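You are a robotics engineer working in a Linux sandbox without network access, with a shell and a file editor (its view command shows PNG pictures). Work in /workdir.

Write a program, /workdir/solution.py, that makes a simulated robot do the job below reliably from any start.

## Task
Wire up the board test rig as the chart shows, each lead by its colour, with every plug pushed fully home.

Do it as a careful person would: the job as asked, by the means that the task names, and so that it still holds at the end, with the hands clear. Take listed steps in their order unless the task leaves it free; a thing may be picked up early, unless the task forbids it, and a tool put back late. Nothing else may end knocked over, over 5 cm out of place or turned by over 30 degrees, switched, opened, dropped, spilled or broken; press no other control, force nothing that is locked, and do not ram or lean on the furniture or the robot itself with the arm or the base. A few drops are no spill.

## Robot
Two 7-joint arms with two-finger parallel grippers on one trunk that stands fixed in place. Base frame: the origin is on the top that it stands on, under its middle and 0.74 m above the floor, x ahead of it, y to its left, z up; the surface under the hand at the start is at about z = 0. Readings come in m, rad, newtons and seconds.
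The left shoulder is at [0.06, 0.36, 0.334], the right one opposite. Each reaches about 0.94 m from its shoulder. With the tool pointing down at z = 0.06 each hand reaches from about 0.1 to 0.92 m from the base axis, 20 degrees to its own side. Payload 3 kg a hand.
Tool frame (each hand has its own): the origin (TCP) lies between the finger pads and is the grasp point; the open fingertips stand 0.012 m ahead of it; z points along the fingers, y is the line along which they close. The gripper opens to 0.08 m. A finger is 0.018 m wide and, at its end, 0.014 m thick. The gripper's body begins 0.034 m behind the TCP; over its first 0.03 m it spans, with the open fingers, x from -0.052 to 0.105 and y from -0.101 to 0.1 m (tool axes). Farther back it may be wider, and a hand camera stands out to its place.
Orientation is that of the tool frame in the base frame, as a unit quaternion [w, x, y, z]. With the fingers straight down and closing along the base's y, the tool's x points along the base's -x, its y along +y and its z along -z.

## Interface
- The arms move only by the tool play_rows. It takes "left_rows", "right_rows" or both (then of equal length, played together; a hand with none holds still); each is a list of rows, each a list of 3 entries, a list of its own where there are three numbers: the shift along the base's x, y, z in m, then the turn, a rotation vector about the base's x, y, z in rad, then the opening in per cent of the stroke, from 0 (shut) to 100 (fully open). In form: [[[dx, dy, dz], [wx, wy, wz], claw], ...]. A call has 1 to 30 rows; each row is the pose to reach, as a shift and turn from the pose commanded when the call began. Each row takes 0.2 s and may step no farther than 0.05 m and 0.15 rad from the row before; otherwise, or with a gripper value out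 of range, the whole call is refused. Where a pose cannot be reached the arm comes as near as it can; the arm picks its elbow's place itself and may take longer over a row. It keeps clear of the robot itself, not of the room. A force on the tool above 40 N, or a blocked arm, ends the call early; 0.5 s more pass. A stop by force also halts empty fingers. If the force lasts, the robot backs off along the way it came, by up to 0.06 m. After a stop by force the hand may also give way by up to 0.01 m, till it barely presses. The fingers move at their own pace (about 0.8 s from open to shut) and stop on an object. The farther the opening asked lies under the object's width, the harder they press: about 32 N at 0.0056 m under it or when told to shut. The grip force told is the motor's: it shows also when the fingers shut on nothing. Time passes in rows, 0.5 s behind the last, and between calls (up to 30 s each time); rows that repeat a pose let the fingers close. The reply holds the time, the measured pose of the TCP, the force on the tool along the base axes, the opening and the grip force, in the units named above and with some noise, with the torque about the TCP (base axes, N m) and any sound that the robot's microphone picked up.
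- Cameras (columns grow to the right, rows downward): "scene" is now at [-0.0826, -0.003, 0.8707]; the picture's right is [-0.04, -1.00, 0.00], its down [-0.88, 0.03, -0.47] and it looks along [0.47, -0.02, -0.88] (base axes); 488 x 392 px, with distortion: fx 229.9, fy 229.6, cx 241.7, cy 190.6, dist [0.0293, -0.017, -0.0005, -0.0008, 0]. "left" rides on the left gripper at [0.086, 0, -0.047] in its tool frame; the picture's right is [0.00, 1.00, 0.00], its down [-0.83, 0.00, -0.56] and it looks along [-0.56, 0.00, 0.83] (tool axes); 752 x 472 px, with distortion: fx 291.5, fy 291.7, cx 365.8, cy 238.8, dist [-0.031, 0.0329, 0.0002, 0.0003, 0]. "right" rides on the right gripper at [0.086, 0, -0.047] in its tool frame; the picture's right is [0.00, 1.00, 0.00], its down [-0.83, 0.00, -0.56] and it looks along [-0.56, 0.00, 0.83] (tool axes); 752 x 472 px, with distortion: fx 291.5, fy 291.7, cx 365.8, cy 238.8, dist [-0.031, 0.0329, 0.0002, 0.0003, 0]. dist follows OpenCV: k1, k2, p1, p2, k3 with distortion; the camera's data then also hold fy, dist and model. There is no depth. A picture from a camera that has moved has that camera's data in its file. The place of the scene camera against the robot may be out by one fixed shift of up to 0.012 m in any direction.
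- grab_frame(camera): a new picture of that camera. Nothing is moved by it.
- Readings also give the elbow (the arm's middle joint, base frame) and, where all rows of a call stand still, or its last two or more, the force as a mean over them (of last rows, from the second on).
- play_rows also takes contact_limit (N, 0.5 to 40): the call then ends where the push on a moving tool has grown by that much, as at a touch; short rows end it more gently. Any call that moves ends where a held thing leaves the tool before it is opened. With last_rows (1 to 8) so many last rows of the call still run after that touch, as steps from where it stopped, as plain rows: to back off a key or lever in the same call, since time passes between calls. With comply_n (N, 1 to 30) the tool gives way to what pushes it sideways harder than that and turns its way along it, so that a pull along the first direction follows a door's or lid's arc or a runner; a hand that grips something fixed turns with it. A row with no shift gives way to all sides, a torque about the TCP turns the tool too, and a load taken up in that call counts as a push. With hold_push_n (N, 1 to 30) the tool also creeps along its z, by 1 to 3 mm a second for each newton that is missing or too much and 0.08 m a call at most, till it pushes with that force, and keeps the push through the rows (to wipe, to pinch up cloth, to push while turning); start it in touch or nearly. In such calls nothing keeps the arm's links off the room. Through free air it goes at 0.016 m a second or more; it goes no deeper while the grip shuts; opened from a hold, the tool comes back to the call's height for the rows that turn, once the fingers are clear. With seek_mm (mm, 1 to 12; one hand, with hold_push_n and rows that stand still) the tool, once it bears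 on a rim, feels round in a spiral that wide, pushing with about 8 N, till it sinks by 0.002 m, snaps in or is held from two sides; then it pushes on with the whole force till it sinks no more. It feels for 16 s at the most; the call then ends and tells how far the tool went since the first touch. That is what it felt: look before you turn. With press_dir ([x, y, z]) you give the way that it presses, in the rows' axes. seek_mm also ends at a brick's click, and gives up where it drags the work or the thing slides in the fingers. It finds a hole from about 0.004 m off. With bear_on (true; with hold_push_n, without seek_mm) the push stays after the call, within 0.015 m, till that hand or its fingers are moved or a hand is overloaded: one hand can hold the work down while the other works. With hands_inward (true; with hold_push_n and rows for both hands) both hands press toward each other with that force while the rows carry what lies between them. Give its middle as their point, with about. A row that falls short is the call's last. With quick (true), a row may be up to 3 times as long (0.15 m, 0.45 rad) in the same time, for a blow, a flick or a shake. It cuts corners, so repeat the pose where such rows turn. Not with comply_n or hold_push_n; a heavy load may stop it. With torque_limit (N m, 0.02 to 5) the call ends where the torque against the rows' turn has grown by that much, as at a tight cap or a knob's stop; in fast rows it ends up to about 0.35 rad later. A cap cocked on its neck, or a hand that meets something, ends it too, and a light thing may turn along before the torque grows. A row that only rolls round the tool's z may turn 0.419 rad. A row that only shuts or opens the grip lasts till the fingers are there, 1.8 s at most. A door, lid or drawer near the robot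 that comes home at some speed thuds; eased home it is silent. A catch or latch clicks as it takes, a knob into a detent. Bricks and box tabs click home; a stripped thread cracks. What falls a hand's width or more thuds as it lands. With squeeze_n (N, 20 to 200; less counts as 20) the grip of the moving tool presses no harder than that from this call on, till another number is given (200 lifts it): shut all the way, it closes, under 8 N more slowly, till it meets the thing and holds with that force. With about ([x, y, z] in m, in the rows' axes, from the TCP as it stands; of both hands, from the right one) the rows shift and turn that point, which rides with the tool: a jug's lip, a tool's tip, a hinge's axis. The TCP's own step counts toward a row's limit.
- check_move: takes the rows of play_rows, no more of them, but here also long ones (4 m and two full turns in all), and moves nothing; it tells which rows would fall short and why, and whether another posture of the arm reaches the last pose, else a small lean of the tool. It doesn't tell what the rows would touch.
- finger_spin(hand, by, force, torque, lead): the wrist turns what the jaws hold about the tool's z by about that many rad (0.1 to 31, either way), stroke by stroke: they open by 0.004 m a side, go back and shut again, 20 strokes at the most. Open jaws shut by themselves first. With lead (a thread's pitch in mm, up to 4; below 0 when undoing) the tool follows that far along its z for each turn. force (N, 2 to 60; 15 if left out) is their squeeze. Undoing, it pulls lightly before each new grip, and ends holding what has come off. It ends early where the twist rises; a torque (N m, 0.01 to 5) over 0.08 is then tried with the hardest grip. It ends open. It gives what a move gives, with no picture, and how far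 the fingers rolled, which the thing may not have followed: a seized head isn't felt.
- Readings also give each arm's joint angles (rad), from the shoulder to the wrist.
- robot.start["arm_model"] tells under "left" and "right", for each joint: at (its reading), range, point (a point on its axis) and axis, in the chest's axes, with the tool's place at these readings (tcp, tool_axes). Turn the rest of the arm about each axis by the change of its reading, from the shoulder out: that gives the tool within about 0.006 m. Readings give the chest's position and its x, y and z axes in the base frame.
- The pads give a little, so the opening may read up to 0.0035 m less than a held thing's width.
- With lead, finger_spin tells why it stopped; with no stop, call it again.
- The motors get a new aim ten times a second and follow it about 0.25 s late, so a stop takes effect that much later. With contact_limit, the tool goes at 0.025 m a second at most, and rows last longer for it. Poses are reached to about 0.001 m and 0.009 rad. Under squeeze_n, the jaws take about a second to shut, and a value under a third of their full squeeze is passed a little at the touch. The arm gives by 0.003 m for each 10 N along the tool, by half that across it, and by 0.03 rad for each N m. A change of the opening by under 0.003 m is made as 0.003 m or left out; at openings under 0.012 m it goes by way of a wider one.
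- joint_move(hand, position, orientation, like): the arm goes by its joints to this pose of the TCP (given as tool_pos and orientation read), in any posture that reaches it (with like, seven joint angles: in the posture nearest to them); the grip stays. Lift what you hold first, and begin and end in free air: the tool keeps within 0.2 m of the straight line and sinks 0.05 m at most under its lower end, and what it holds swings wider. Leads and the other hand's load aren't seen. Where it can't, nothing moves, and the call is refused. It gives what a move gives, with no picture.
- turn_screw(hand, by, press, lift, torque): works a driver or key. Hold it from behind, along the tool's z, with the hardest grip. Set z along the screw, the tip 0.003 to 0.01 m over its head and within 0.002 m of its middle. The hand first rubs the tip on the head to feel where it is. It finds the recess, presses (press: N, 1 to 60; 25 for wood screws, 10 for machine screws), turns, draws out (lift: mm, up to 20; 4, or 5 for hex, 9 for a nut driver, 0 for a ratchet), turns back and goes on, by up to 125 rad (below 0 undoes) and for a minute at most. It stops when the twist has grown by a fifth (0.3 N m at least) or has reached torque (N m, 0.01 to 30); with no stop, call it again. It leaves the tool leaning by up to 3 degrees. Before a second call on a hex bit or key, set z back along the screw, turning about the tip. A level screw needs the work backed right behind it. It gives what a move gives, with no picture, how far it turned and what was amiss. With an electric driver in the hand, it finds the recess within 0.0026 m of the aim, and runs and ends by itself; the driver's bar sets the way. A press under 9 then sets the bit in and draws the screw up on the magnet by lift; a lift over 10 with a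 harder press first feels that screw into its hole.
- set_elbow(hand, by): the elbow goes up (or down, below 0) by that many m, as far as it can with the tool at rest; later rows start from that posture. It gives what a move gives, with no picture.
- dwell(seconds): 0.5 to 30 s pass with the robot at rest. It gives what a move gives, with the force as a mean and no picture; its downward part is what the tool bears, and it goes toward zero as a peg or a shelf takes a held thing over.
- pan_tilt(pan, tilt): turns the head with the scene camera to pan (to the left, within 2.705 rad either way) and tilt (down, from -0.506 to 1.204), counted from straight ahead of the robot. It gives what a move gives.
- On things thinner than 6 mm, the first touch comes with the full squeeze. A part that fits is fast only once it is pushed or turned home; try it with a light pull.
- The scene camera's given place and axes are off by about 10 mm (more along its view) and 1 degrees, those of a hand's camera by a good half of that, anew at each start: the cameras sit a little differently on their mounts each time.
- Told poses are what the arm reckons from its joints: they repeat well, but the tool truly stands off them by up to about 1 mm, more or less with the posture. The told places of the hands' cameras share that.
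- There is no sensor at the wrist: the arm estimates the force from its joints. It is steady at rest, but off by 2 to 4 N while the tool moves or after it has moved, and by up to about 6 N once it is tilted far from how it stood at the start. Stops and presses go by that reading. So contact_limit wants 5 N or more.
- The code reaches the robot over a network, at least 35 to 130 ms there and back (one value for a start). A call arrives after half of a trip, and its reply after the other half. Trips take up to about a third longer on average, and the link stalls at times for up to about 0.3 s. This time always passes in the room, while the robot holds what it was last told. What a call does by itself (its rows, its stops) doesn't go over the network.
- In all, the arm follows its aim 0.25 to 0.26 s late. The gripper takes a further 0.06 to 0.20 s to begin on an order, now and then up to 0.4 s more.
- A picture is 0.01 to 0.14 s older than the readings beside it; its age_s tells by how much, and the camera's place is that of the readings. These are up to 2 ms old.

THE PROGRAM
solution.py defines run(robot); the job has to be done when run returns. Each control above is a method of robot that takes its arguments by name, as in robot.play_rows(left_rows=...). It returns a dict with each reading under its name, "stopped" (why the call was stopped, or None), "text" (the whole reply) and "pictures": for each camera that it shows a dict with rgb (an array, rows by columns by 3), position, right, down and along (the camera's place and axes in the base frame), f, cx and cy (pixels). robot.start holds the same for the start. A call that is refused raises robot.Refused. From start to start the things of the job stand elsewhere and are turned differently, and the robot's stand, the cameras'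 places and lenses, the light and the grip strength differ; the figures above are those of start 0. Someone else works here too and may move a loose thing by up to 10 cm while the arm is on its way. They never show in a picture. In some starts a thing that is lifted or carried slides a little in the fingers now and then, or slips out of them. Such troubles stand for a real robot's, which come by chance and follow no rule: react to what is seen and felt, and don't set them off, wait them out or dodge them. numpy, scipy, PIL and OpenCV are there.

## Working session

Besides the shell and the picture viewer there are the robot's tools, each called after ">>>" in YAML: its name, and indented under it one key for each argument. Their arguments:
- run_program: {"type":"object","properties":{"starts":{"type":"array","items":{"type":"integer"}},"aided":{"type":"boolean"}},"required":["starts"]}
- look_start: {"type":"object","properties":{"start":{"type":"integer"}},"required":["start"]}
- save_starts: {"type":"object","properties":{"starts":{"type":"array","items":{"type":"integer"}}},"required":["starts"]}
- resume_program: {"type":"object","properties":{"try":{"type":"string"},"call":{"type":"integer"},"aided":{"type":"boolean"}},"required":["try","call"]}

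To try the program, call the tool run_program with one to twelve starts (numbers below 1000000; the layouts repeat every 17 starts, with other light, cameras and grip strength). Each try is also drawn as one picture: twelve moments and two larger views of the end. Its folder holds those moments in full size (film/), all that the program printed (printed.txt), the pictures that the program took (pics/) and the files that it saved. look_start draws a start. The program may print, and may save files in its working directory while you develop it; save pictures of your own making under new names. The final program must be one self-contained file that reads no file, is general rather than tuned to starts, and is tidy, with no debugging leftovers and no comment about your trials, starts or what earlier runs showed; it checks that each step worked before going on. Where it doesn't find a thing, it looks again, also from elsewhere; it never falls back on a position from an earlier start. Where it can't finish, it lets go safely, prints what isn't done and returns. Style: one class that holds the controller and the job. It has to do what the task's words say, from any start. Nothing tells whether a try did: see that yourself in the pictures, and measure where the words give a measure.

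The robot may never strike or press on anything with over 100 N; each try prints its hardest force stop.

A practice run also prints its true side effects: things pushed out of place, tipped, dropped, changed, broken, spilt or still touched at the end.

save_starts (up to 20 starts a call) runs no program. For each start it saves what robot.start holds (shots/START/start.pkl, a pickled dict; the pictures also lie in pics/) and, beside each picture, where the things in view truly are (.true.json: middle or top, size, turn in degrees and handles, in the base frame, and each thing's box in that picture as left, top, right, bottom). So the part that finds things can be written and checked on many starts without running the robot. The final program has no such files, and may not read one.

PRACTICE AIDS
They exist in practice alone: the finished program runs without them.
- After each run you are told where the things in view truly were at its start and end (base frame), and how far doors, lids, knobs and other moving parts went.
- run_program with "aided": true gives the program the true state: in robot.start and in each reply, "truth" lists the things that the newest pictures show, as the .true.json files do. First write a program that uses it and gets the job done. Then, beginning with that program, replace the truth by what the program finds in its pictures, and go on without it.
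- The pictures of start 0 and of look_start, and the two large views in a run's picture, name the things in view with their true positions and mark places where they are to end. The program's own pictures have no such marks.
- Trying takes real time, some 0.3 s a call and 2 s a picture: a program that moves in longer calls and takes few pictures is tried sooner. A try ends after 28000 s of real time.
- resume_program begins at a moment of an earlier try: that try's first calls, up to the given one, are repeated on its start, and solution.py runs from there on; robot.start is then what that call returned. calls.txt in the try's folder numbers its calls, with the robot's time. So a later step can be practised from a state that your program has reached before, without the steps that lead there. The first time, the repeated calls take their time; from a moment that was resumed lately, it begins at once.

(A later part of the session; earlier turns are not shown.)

View /tmp/g0.png

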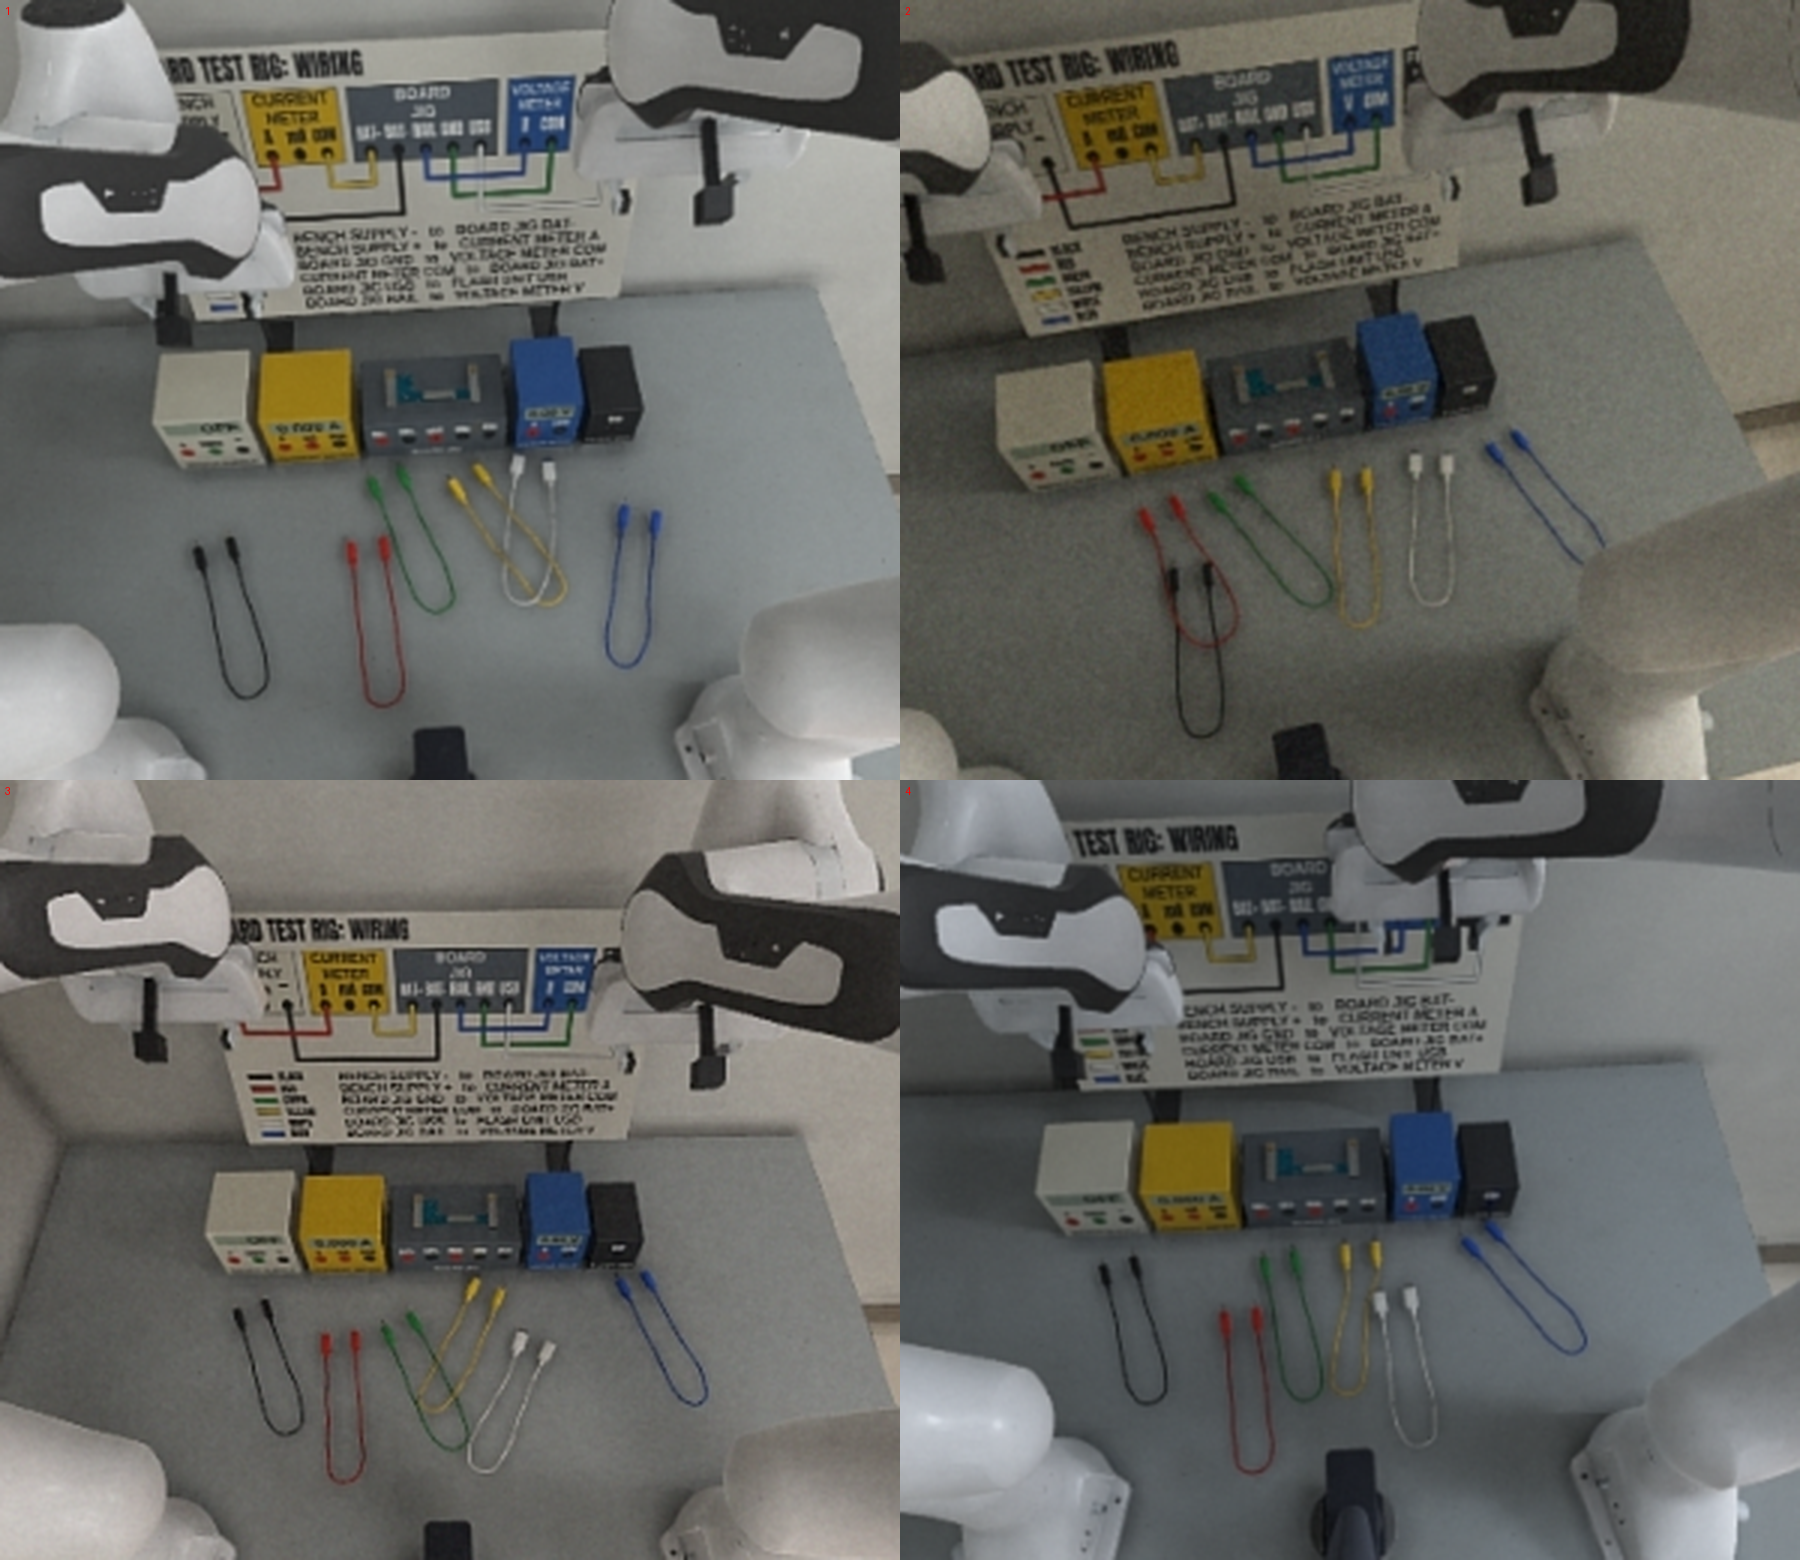

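View /tmp/g1.png

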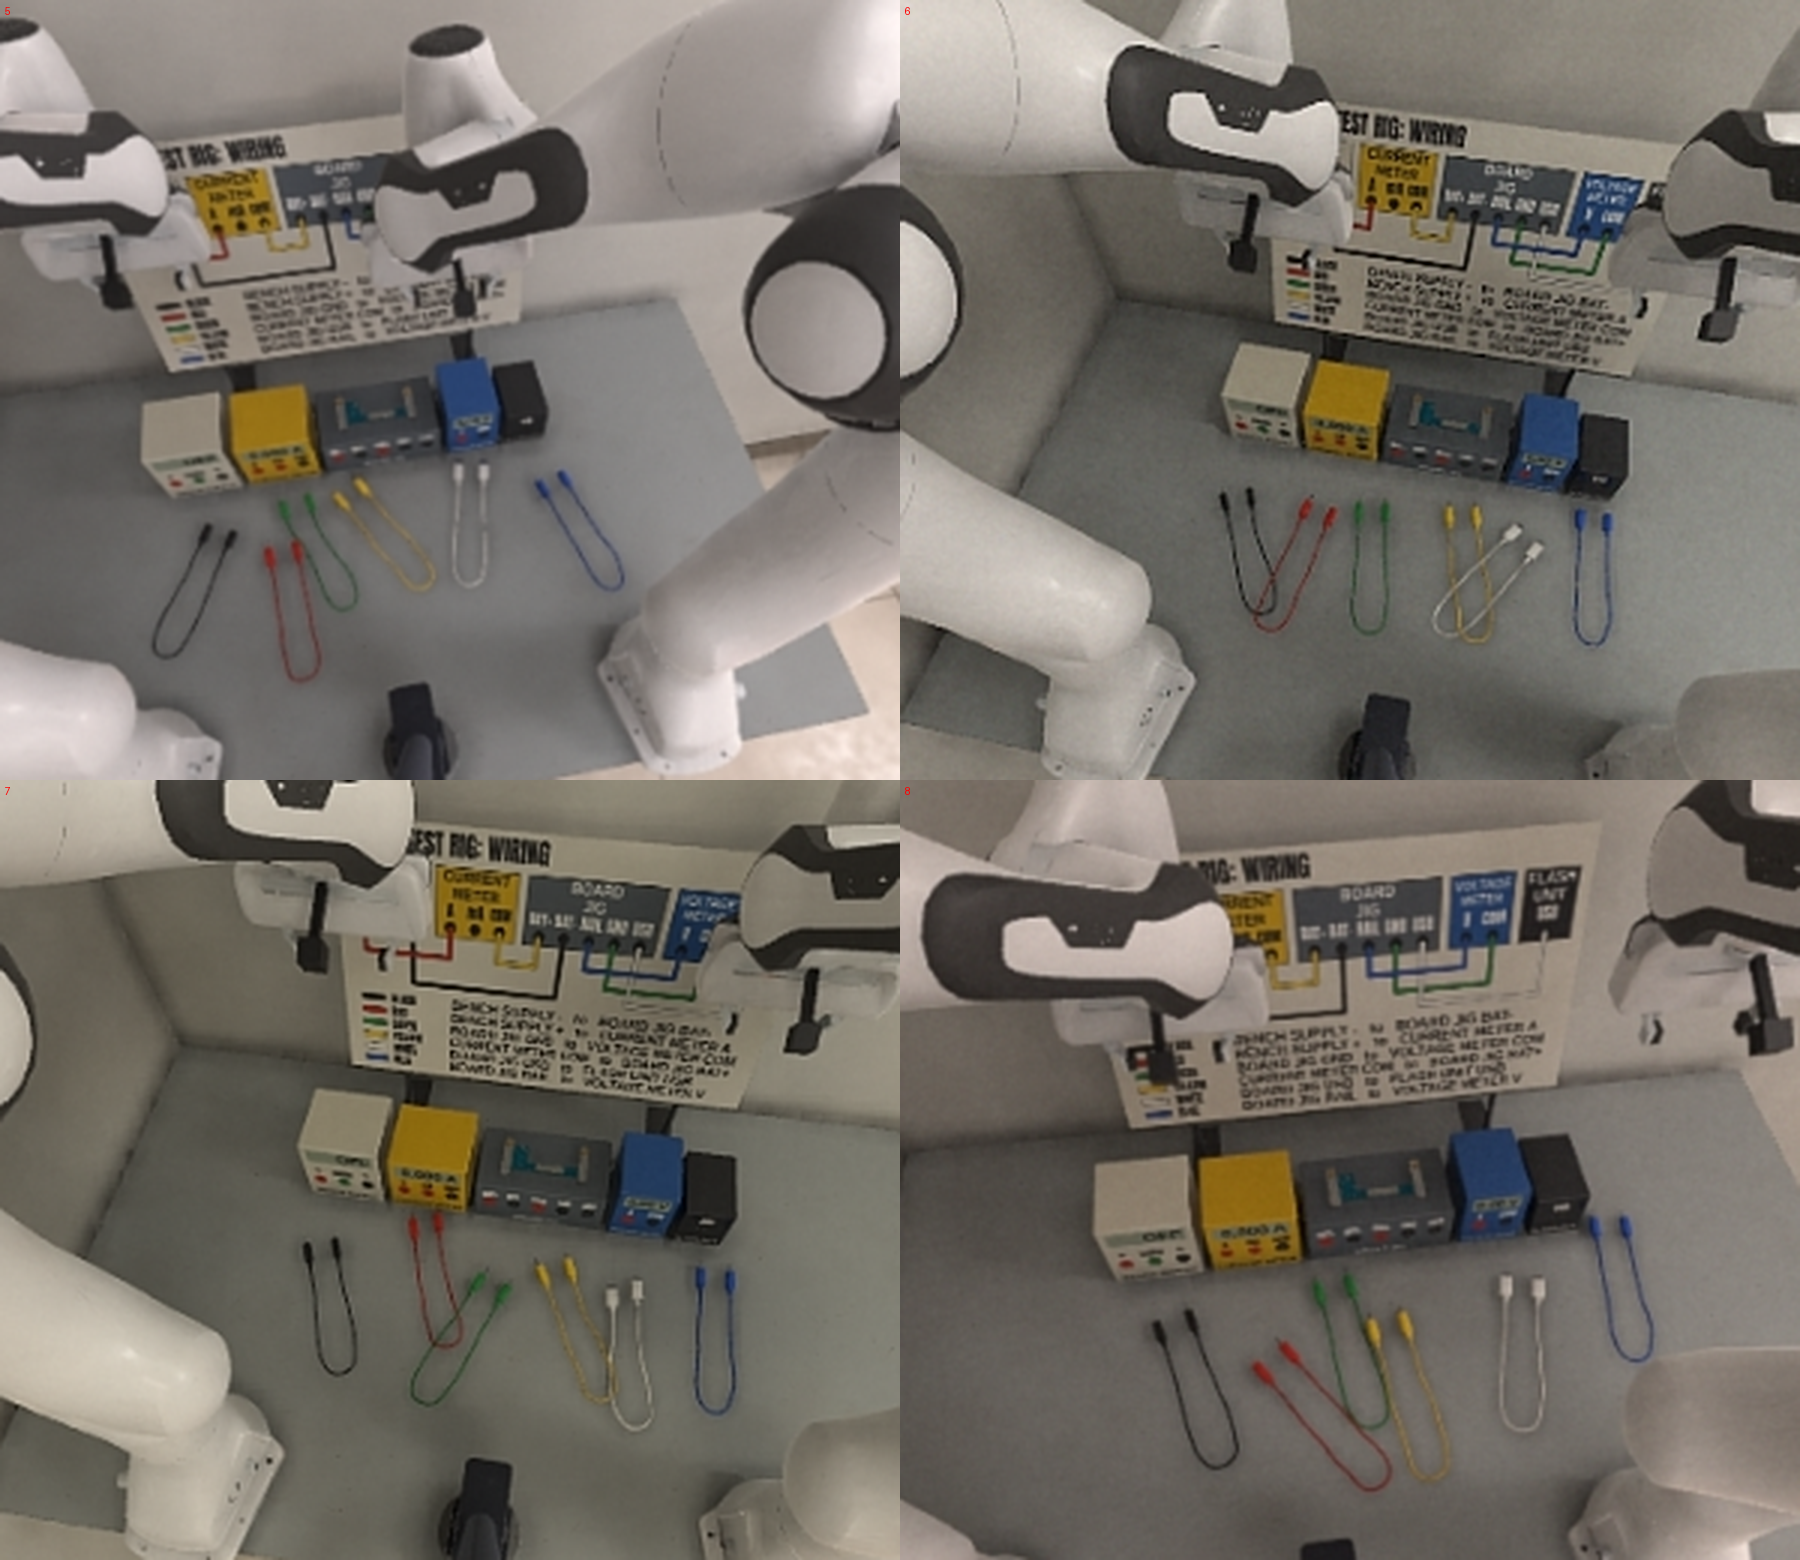

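View /tmp/g2.png

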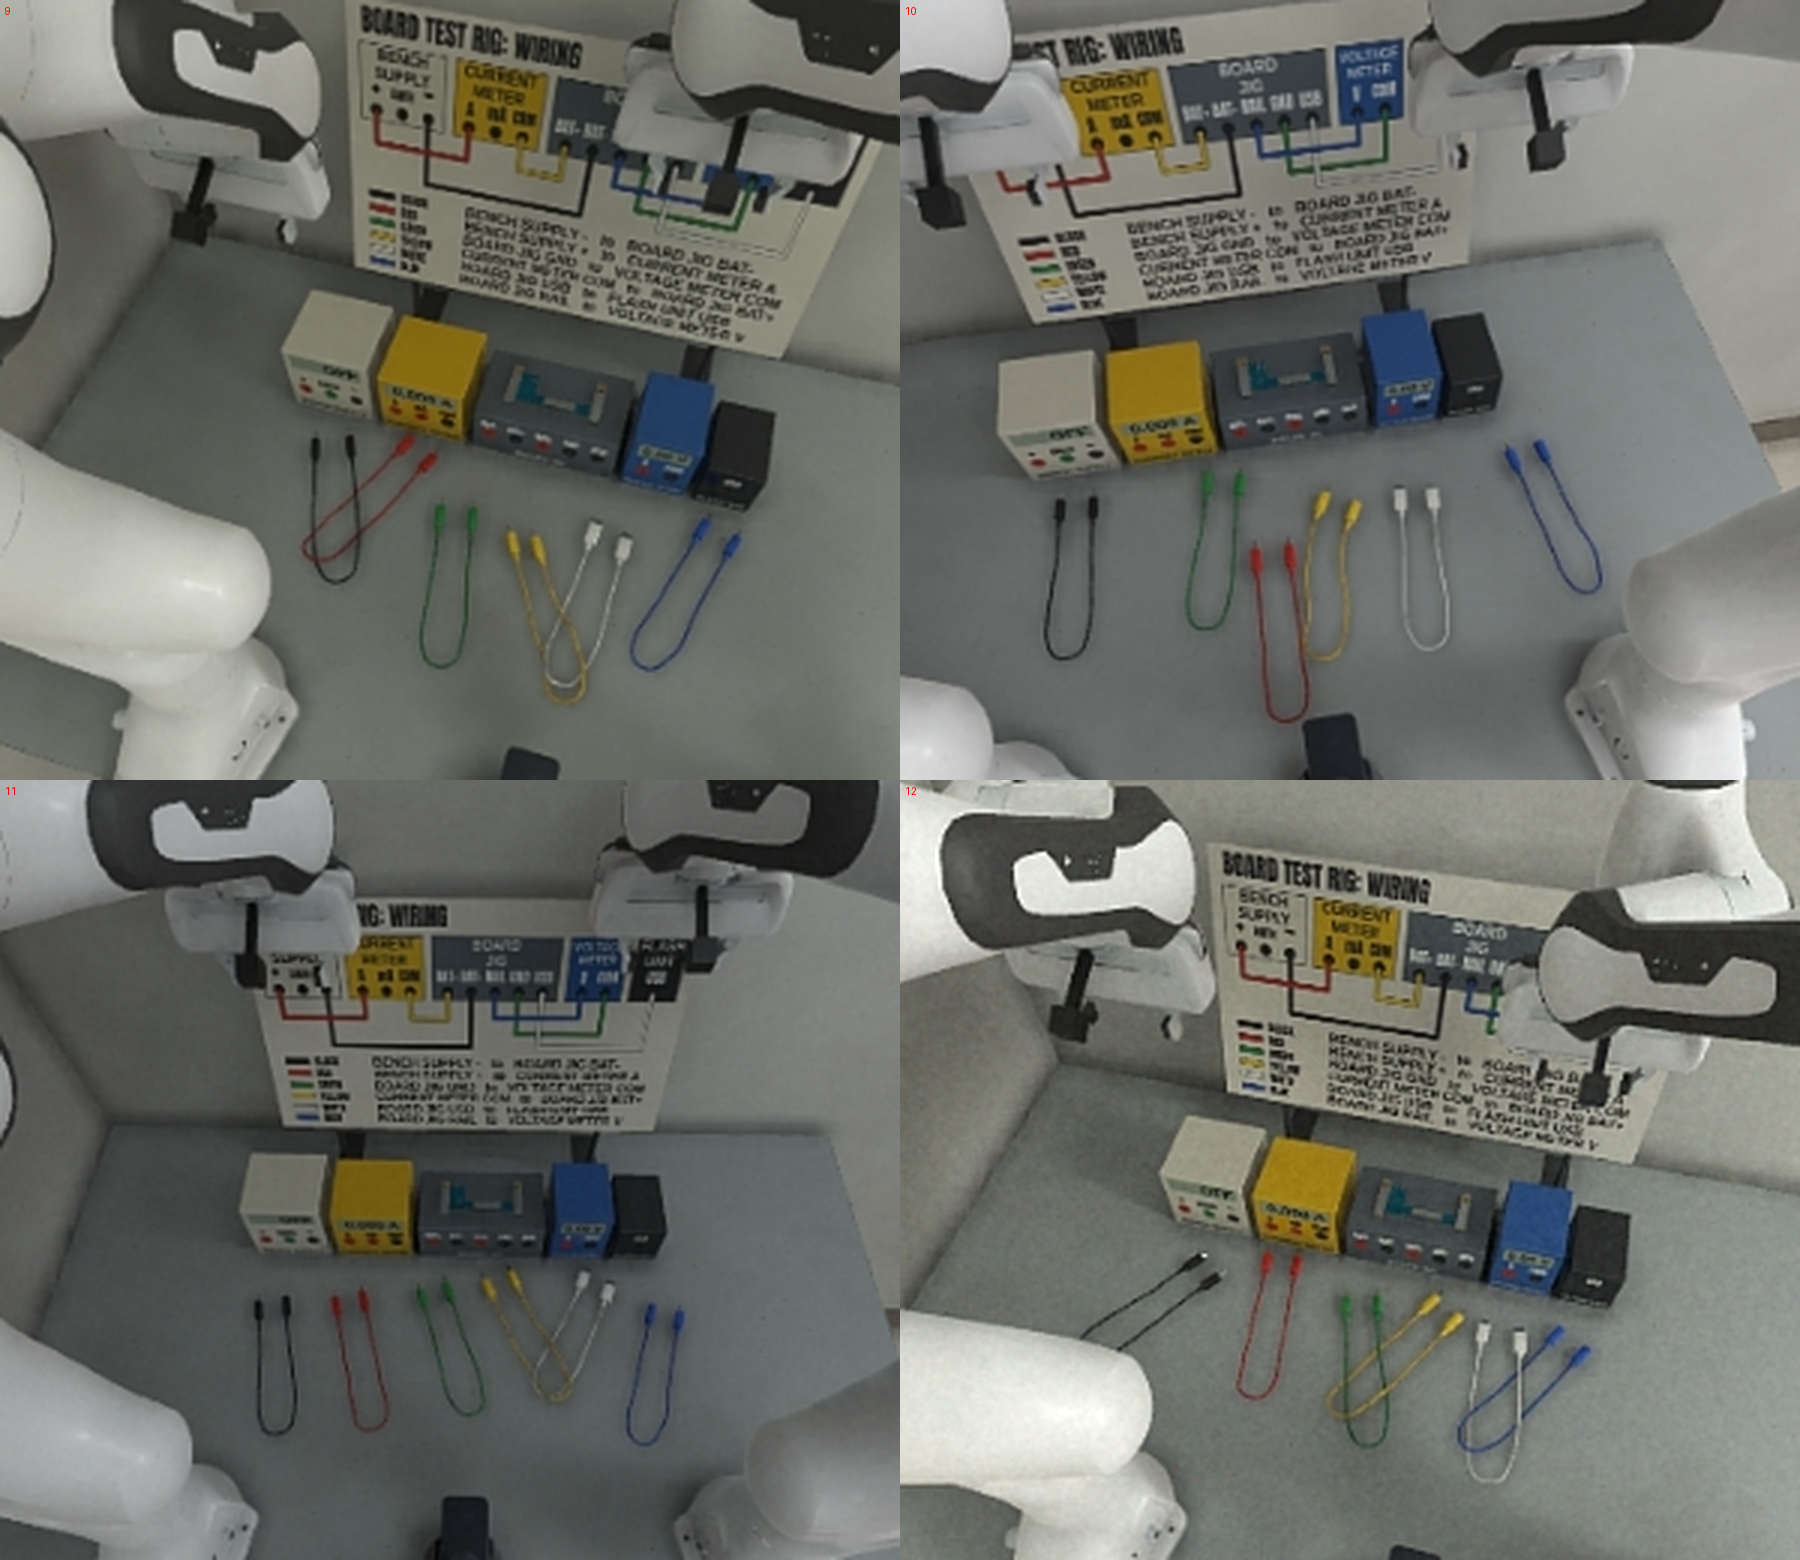

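View /tmp/g3.png

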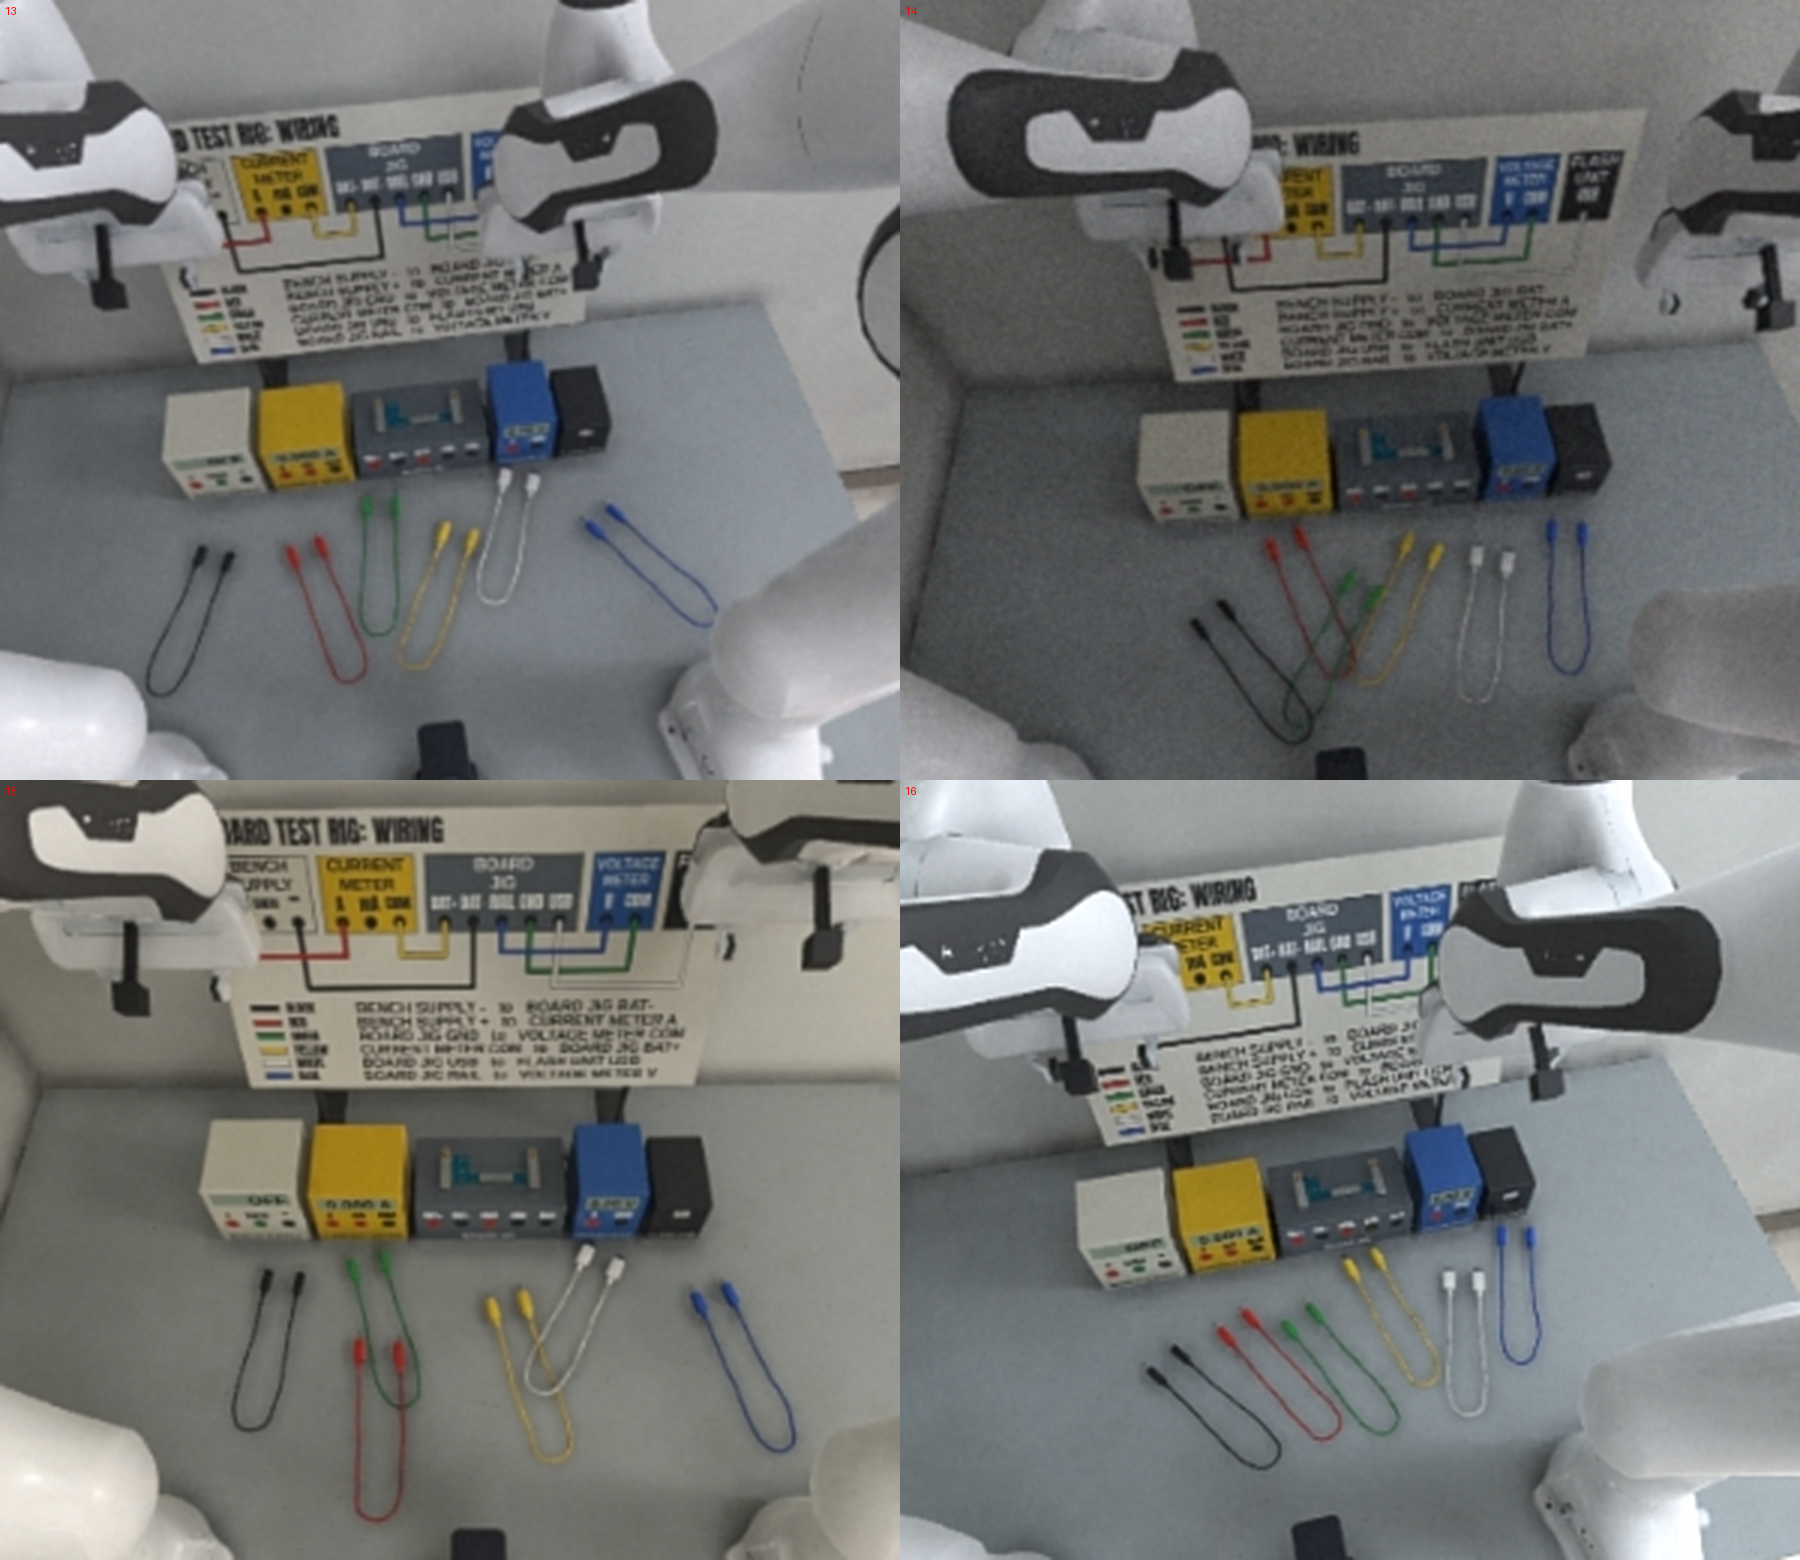

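```bash
cd /workdir && python3 -c "
import json,pickle,glob
names=set()
for s in range(17):
    d=pickle.load(open(f'shots/{s}/start.pkl','rb'))
    th={}
    for c in ['scene','left','right']:
        for t in json.load(open(f'shots/{s}/pics/000_{c}.true.json'))['things']:
            names.add(t['name']); th[(t['name'],tuple(t.get('centre',[])))]=t
    print(s,d['left_tool_pos'],d['right_tool_pos'],d['head pan, tilt'],d['chest position'],d['pictures']['scene']['position'],d['pictures']['scene']['f'],d['pictures']['left']['f'],d['pictures']['right']['f'], d['left_orientation'])
    print('    ',' '.join(f\"{t['name'][:3]}({t['centre'][0]:.2f},{t['centre'][1]:.2f},{t['centre'][2]*1000:.0f},{t['yaw']:.0f})\" for t in th.values() if 'plug' in t['name']))
print(names)
"
```

```text
0 [0.5459, 0.3328, 0.2818] [0.5711, -0.1816, 0.3712] [-0.038, 1.077] [-0.0001, 0.0001, 0.334] [-0.0826 -0.003   0.8707] 229.9 291.5 291.5 [0.0, 0.0, 1.0, 0.0]
     bla(0.43,0.33,6,-114) bla(0.41,0.29,6,-114) red(0.39,0.21,6,-59) red(0.41,0.18,6,-59) gre(0.34,0.05,6,-58) gre(0.36,0.02,6,-55) yel(0.37,-0.03,6,-76) yel(0.36,-0.07,6,-82) whi(0.42,-0.12,5,-75) whi(0.43,-0.16,5,-75)
1 [0.4844, 0.2121, 0.2837] [0.5071, -0.2556, 0.3676] [-0.068, 1.108] [0.0001, 0.0002, 0.334] [-0.0856 -0.005   0.8683] 241.4 291.5 291.5 [0.0, 0.0, 1.0, 0.0]
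     bla(0.33,0.29,6,-74) bla(0.34,0.26,6,-74) red(0.33,0.10,6,-85) red(0.33,0.06,6,-85) gre(0.42,0.07,6,-72) gre(0.43,0.03,6,-72) yel(0.41,-0.04,6,-65) yel(0.43,-0.07,6,-61) whi(0.44,-0.13,5,-105) whi(0.42,-0.17,5,-91)
2 [0.5978, 0.2468, 0.2818] [0.5282, -0.3088, 0.3312] [-0.216, 1.124] [-0.0, -0.0001, 0.3341] [-0.0886 -0.0157  0.8671] 249.1 291.5 291.5 [0.0, 0.0, 1.0, 0.0]
     bla(0.31,0.12,6,-93) bla(0.31,0.07,6,-93) red(0.40,0.14,6,-76) red(0.41,0.10,6,-76) gre(0.41,0.05,6,-63) gre(0.42,0.01,6,-63) yel(0.40,-0.11,6,-99) yel(0.40,-0.15,6,-99) whi(0.40,-0.22,5,-105) whi(0.39,-0.26,5,-105)
3 [0.5878, 0.2932, 0.3341] [0.5069, -0.25, 0.3659] [-0.012, 1.091] [0.0002, -0.0, 0.3339] [-0.0838 -0.001   0.8697] 222.1 291.5 291.5 [0.0, 0.0, 1.0, 0.0]
     bla(0.39,0.30,6,-69) bla(0.41,0.27,6,-69) red(0.35,0.17,6,-85) red(0.35,0.13,6,-85) gre(0.36,0.08,6,-69) gre(0.38,0.05,7,-62) yel(0.44,-0.04,6,-113) yel(0.42,-0.08,6,-111) whi(0.34,-0.11,5,-111) whi(0.33,-0.15,5,-118)
4 [0.5002, 0.2511, 0.2718] [0.5487, -0.11, 0.3464] [-0.068, 1.152] [-0.0, 0.0, 0.334] [-0.0896 -0.0047  0.8652] 235.7 291.5 291.5 [0.0, 0.0, 1.0, 0.0]
     bla(0.36,0.32,6,-74) bla(0.37,0.28,6,-74) red(0.28,0.16,6,-84) red(0.28,0.12,6,-84) gre(0.36,0.10,6,-80) gre(0.36,0.06,6,-80) yel(0.37,-0.01,6,-87) yel(0.37,-0.05,6,-87) whi(0.29,-0.05,5,-85) whi(0.30,-0.09,5,-85)
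5 [0.6142, 0.2472, 0.2907] [0.5333, -0.1425, 0.2855] [-0.176, 1.136] [0.0002, -0.0002, 0.3341] [-0.0891 -0.0126  0.8664] 202.1 291.5 291.5 [0.001, -0.001, 1.0, 0.0]
     gre(0.41,0.15,6,-82) gre(0.42,0.11,6,-82) yel(0.41,0.06,6,-62) yel(0.43,0.03,6,-62) whi(0.43,-0.13,5,-102) whi(0.42,-0.17,5,-102)
6 [0.5412, 0.2454, 0.3174] [0.5214, -0.2475, 0.3339] [0.195, 1.112] [-0.0001, -0.0001, 0.3341] [-0.0871  0.0145  0.8681] 202.9 291.5 291.5 [0.0, 0.0, 1.0, 0.0]
     yel(0.39,-0.04,6,-81) yel(0.40,-0.09,6,-77) whi(0.38,-0.14,5,-126) whi(0.35,-0.18,5,-119) blu(0.43,-0.25,6,-89) blu(0.43,-0.29,6,-89)
7 [0.5669, 0.2466, 0.3433] [0.5786, -0.2468, 0.3] [0.154, 1.119] [-0.0001, 0.0, 0.334] [-0.0872  0.0112  0.8676] 220.6 291.5 291.5 [0.0, 0.0, 1.0, 0.0]
     red(0.43,0.16,6,-74) red(0.45,0.13,6,-76) gre(0.35,0.05,6,-112) gre(0.34,0.01,6,-110) yel(0.38,-0.04,6,-63) yel(0.40,-0.08,6,-70) whi(0.35,-0.14,5,-85) whi(0.37,-0.17,5,-85) blu(0.41,-0.31,6,-89)
8 [0.5435, 0.0945, 0.3021] [0.4513, -0.4148, 0.3551] [-0.164, 1.068] [0.0, -0.0001, 0.3338] [-0.0827 -0.0128  0.8715] 256.7 291.5 291.5 [0.0, 0.0, 1.0, 0.0]
     bla(0.39,0.18,6,-75) bla(0.40,0.14,6,-75) red(0.31,0.06,6,-57) red(0.34,0.02,6,-57) gre(0.42,-0.03,6,-83) gre(0.42,-0.07,6,-83) yel(0.35,-0.09,6,-84) yel(0.36,-0.13,6,-84) whi(0.39,-0.27,5,-104) whi(0.38,-0.31,5,-104)
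9 [0.5011, 0.4472, 0.2786] [0.5713, -0.0247, 0.3708] [0.29, 1.105] [-0.0, 0.0, 0.334] [-0.0882  0.0214  0.8687] 251.7 291.5 291.5 [-0.001, -0.002, 1.0, 0.0]
     bla(0.40,0.38,6,-71) bla(0.42,0.33,6,-65) red(0.44,0.26,6,-113) red(0.43,0.22,6,-111) gre(0.35,0.19,6,-79) gre(0.36,0.14,6,-79) yel(0.34,0.09,6,-62) yel(0.34,0.06,6,-60) whi(0.38,-0.01,5,-95) whi(0.37,-0.05,5,-91)
10 [0.5392, 0.2305, 0.3699] [0.5482, -0.2649, 0.3429] [-0.176, 1.126] [-0.0, 0.0002, 0.3341] [-0.0881 -0.0129  0.8671] 248.0 291.5 291.5 [0.0, 0.002, 1.0, 0.0]
     bla(0.42,0.30,6,-95) bla(0.41,0.26,6,-95) red(0.30,0.06,6,-92) red(0.30,0.02,6,-92) gre(0.42,0.11,6,-102) gre(0.42,0.07,6,-102) yel(0.37,-0.04,6,-119) yel(0.35,-0.07,6,-119) whi(0.35,-0.14,5,-97) whi(0.35,-0.18,5,-97)
11 [0.6224, 0.2296, 0.3686] [0.6359, -0.2271, 0.3808] [0.031, 1.084] [0.0, 0.0002, 0.3339] [-0.0831  0.0024  0.8702] 214.3 291.5 291.5 [-0.001, 0.0, 1.0, 0.0]
     yel(0.41,-0.03,6,-68) yel(0.43,-0.07,6,-68) whi(0.43,-0.18,5,-113) whi(0.41,-0.21,5,-111) blu(0.37,-0.27,6,-106)
12 [0.4841, 0.4088, 0.3473] [0.5554, -0.0683, 0.3079] [0.25, 1.08] [-0.0, -0.0001, 0.3342] [-0.0852  0.0191  0.8705] 242.5 291.5 291.5 [0.0, 0.0, 1.0, 0.0]
     bla(0.41,0.38,6,-125) bla(0.38,0.35,6,-125) red(0.43,0.28,6,-84) red(0.44,0.24,6,-84) gre(0.39,0.16,6,-76) gre(0.40,0.12,6,-76) yel(0.42,0.04,6,-120) yel(0.40,0.01,6,-118) whi(0.39,-0.03,5,-90) whi(0.39,-0.08,5,-81)
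13 [0.5566, 0.2694, 0.3257] [0.5593, -0.2115, 0.2825] [-0.131, 1.108] [-0.0002, 0.0, 0.334] [-0.086  -0.0097  0.8684] 229.8 291.5 291.5 [-0.001, -0.002, 1.0, -0.002]
     bla(0.38,0.31,6,-110) bla(0.36,0.27,6,-110) red(0.35,0.18,6,-74) red(0.37,0.14,6,-74) gre(0.42,0.07,6,-95) gre(0.42,0.03,6,-95) yel(0.37,-0.04,6,-115) yel(0.35,-0.07,6,-115) whi(0.44,-0.13,5,-110) whi(0.43,-0.17,5,-110)
14 [0.5626, 0.1184, 0.3307] [0.4819, -0.4427, 0.3012] [-0.093, 1.082] [-0.0001, -0.0, 0.334] [-0.0832 -0.0072  0.8704] 233.4 291.5 291.5 [-0.001, 0.0, 1.0, 0.0]
     bla(0.26,0.17,6,-57) bla(0.29,0.14,6,-56) red(0.37,0.07,6,-75) red(0.39,0.04,6,-70) gre(0.31,-0.03,6,-121) gre(0.29,-0.06,6,-126) yel(0.36,-0.11,6,-118) yel(0.34,-0.15,6,-119) whi(0.33,-0.20,5,-106) whi(0.32,-0.24,5,-106)
15 [0.5872, 0.3139, 0.3033] [0.588, -0.2893, 0.3461] [0.002, 1.105] [0.0001, 0.0001, 0.334] [-8.510e-02  1.000e-04  8.686e-01] 255.3 291.5 291.5 [0.001, 0.0, 1.0, 0.0]
     bla(0.41,0.27,6,-96) bla(0.40,0.23,6,-96) red(0.31,0.14,6,-87) red(0.30,0.09,6,-85) gre(0.42,0.16,6,-74) gre(0.43,0.12,6,-75) yel(0.36,-0.02,6,-76) yel(0.38,-0.06,6,-76) whi(0.44,-0.14,5,-116) whi(0.42,-0.18,5,-116)
16 [0.518, 0.125, 0.3515] [0.4609, -0.2925, 0.3119] [-0.22, 1.094] [0.0, -0.0, 0.3337] [-0.0859 -0.0165  0.8694] 232.6 291.5 291.5 [0.0, 0.0, 1.0, 0.0]
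     bla(0.32,0.17,6,-54) bla(0.35,0.14,6,-54) red(0.36,0.08,6,-61) red(0.38,0.04,6,-61) gre(0.35,-0.01,6,-64) gre(0.37,-0.05,6,-64) yel(0.43,-0.11,6,-76) yel(0.44,-0.15,6,-76) whi(0.38,-0.25,5,-104) whi(0.37,-0.29,5,-104)
{'black test plug', 'green test plug', 'blue test plug', 'red rig lead', 'blue rig lead', 'white rig lead', 'white test plug', 'black rig lead', 'yellow rig lead', 'yellow test plug', 'green rig lead', 'red test plug'}
```

>>> look_start:
  start: 2

```text
clock: 0.0
left_tool_pos: [0.5978, 0.2468, 0.2818]
left_orientation: [0.0, 0.0, 1.0, 0.0]
left_force: [0.0, 0.0, 0.0]
left_ft_torque: [0.0, 0.0, 0.0]
left_finger_gap: 0.08
left_finger_force: 0.0
left_joint angles: [0.133, 0.059, 0.075, 2.129, -0.005, 0.953, 0.211]
left_elbow: [0.159, 0.34, 0.6451]
right_tool_pos: [0.5282, -0.3088, 0.3312]
right_orientation: [0.001, -0.001, 1.0, -0.001]
right_force: [0.0, 0.0, 0.0]
right_ft_torque: [0.0, 0.0, 0.0]
right_finger_gap: 0.08
right_finger_force: 0.1
right_joint angles: [0.035, -0.227, 0.072, 2.327, 0.017, 1.042, 0.094]
right_elbow: [0.069, -0.3541, 0.66]
chest position: [-0.0, -0.0001, 0.3341]
chest axes: [[1.0, 0.0, 0.0], [0.0, 1.0, 0.0], [0.0, 0.0, 1.0]]
head pan, tilt: [-0.216, 1.124]
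pictures: runs/002_start2/pics/000_scene.png, runs/002_start2/pics/000_right.png, runs/002_start2/pics/000_left.png
```

View /workdir/runs/002_start2/pics/000_left.png

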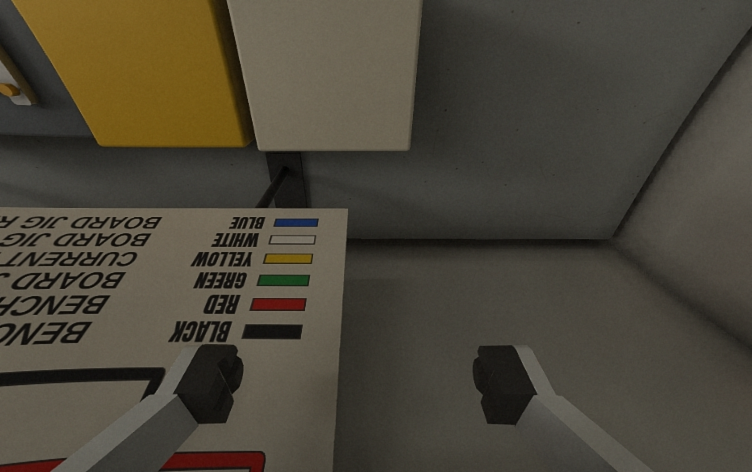

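```bash
mkdir -p /workdir/dev && cd /workdir && cat > dev/base.py <<'EOF'
import numpy as np, pickle
from scipy.spatial.transform import Rotation as Rot

def qmat(q):
    return Rot.from_quat([q[1], q[2], q[3], q[0]]).as_matrix()

DOWN = np.diag([-1.0, 1.0, -1.0])
def orient(yaw=0.0, tilt=0.0, flip=False):
    R = DOWN @ (Rot.from_euler('z', np.pi).as_matrix() if flip else np.eye(3))
    return Rot.from_euler('z', yaw).as_matrix() @ Rot.from_euler('y', -tilt).as_matrix() @ R

class Ctl:
    def __init__(s, robot):
        s.r = robot; s.last = robot.start; s.grip = {'left': 100, 'right': 100}; s.log = []
    def pose(s, h):
        return np.array(s.last[h + '_tool_pos']), qmat(s.last[h + '_orientation'])
    def move(s, h, p=None, R=None, grip=None, step=0.04, turn=0.13, hold=0, **kw):
        p0, R0 = s.pose(h)
        d = np.zeros(3) if p is None else np.array(p) - p0
        w = np.zeros(3) if R is None else Rot.from_matrix(R @ R0.T).as_rotvec()
        if grip is not None: s.grip[h] = grip
        n = max(1, int(np.ceil(max(np.linalg.norm(d) / step, np.linalg.norm(w) / turn))))
        n = min(n, 30 - hold)
        rows = [[(d * k / n).tolist(), (w * k / n).tolist(), s.grip[h]] for k in range(1, n + 1)]
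        rows += [rows[-1]] * hold
        s.last = s.r.play_rows(**{h + '_rows': rows}, **kw)
        if s.last['stopped']: print('STOP', s.last['stopped'])
        return s.last
    def look(s, cam, tag=''):
        r = s.r.grab_frame(camera=cam)
        s.log.append(dict(tag=tag, cam=cam, pic=r['pictures'][cam], state={k: v for k, v in s.last.items() if k != 'pictures'}, truth=r.get('truth')))
        return r['pictures'][cam]
    def save(s):
        pickle.dump(s.log, open('log.pkl', 'wb'))
EOF
cat > dev/ex1.py <<'EOF'
def run(robot):
    import time
    c = Ctl(robot)
    r = c.move('right', [0.38, -0.35, 0.25], orient(0, 0.0))
    print(r['text']); print(r.keys(), r['pictures'].keys())
    c.move('left', [0.38, 0.24, 0.2], orient(0, 0.3))
    for y in (0.24, 0.12, 0.0):
        c.move('left', [0.42, y, 0.12], orient(0, 0.6)); c.look('left')
    r = robot.grab_frame(camera='scene'); print(r['text'], r.keys())
    c.move('left', [0.43, 0.25, 0.08], orient(0, 0.6)); c.look('left')
    c.move('left', [0.36, 0.3, 0.05], orient(0, 0.0)); c.look('left')
    c.move('left', [0.33, 0.35, 0.2], orient(0, 0.0))
    for y in (-0.2, -0.08):
        c.move('right', [0.42, y, 0.12], orient(0, 0.6)); c.look('right')
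    c.move('right', [0.43, -0.08, 0.08], orient(0, 0.6)); c.look('right')
    c.move('right', [0.43, -0.2, 0.08], orient(0, 0.6)); c.look('right')
    c.move('right', [0.39, -0.13, 0.05], orient(0, 0.0)); c.look('right')
    c.move('right', [0.35, -0.15, 0.3], orient(0, 0.0))
    # look at the other hand
    c.move('right', [0.33, -0.05, 0.3], orient(np.pi/2, 0.98)); 
    c.move('left', [0.33, 0.2, 0.2], orient(0, 0.0)); c.look('right')
    c.move('left', [0.33, 0.2, 0.2], orient(np.pi/2, 0.0)); c.look('right')
    c.move('left', grip=0, hold=4); c.look('left'); c.look('right')
    c.save()
EOF
cat dev/base.py dev/ex1.py > solution.py
```

```text
(no output)
```

>>> run_program:
  starts: [0]
  aided: true

```text
start 0: the program ran to its end; ended at 38 s after 33 calls; force stops 0; side effects: none; picture: runs/003_start0/film.png
truly, at the start (base frame, m): black rig lead middle [0.313, 0.361, 0.003]; black test plug middle [0.429, 0.333, 0.006], turned -114.0 degrees; black test plug middle [0.412, 0.295, 0.006], turned -114.0 degrees; red rig lead middle [0.297, 0.137, 0.003]; red test plug middle [0.388, 0.215, 0.006], turned -59.0 degrees; red test plug middle [0.409, 0.179, 0.006], turned -59.0 degrees; green rig lead middle [0.249, -0.031, 0.003]; green test plug middle [0.336, 0.053, 0.006], turned -58.0 degrees; green test plug middle [0.356, 0.018, 0.006], turned -55.0 degrees; yellow rig lead middle [0.249, -0.067, 0.003]; yellow test plug middle [0.37, -0.033, 0.006], turned -76.0 degrees; yellow test plug middle [0.363, -0.068, 0.006], turned -82.0 degrees; white rig lead middle [0.317, -0.169, 0.002]; white test plug middle [0.423, -0.118, 0.005], turned -75.0 degrees; white test plug middle [0.434, -0.158, 0.005], turned -75.0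 degrees; blue rig lead middle [0.246, -0.308, 0.003]
truly, at the end (base frame, m): black rig lead middle [0.313, 0.361, 0.003]; black test plug middle [0.429, 0.333, 0.006], turned -114.0 degrees; black test plug middle [0.412, 0.295, 0.006], turned -114.0 degrees; red rig lead middle [0.297, 0.137, 0.003]; red test plug middle [0.388, 0.215, 0.006], turned -59.0 degrees; red test plug middle [0.409, 0.179, 0.006], turned -59.0 degrees; green rig lead middle [0.249, -0.031, 0.003]; green test plug middle [0.336, 0.053, 0.006], turned -58.0 degrees; green test plug middle [0.356, 0.018, 0.006], turned -55.0 degrees; yellow rig lead middle [0.249, -0.067, 0.003]; yellow test plug middle [0.37, -0.033, 0.006], turned -76.0 degrees; yellow test plug middle [0.363, -0.068, 0.006], turned -82.0 degrees; white rig lead middle [0.317, -0.169, 0.002]; blue rig lead middle [0.246, -0.308, 0.003]; blue test plug middle [0.333, -0.226, 0.006], turned -57.0 degrees; blue test plug middle [0.356, -0.261, 0.006], turned -57.0 degrees
clock: 2.3
left_tool_pos: [0.5459, 0.3325, 0.2817]
left_orientation: [0.0, 0.0, 1.0, 0.0]
left_force: [0.6, -0.1, -0.3]
left_ft_torque: [-0.01, -0.03, -0.03]
left_finger_gap: 0.0801
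left_finger_force: 0.1
left_joint angles: [0.023, -0.119, 0.033, 2.347, 0.005, 0.915, 0.052]
left_elbow: [0.1041, 0.3561, 0.6582]
right_tool_pos: [0.3799, -0.3502, 0.2494]
right_orientation: [0.001, 0.0, 1.0, 0.001]
right_force: [1.6, -0.3, -1.4]
right_ft_torque: [-0.07, 0.16, -0.12]
right_finger_gap: 0.0801
right_finger_force: 0.1
right_joint angles: [0.11, -0.62, -0.087, 2.885, -0.065, 0.874, 0.08]
right_elbow: [-0.0551, -0.38, 0.639]
right joints allow a turn about the tool's z of: [2.793, -4.538]
chest position: [-0.0001, 0.0001, 0.334]
chest axes: [[1.0, -0.0001, 0.0], [0.0001, 1.0, 0.0], [0.0, 0.0, 1.0]]
head pan, tilt: [-0.038, 1.077]
dict_keys(['stopped', 'text', 'clock', 'left_tool_pos', 'left_orientation', 'left_force', 'left_ft_torque', 'left_finger_gap', 'left_finger_force', 'left_joint angles', 'left_elbow', 'right_tool_pos', 'right_orientation', 'right_force', 'right_ft_torque', 'right_finger_gap', 'right_finger_force', 'right_joint angles', 'right_elbow', "right joints allow a turn about the tool's z of", 'chest position', 'chest axes', 'head pan, tilt', 'truth', 'pictures']) dict_keys([])
taken dict_keys(['stopped', 'text', 'taken', 'truth', 'pictures'])
```

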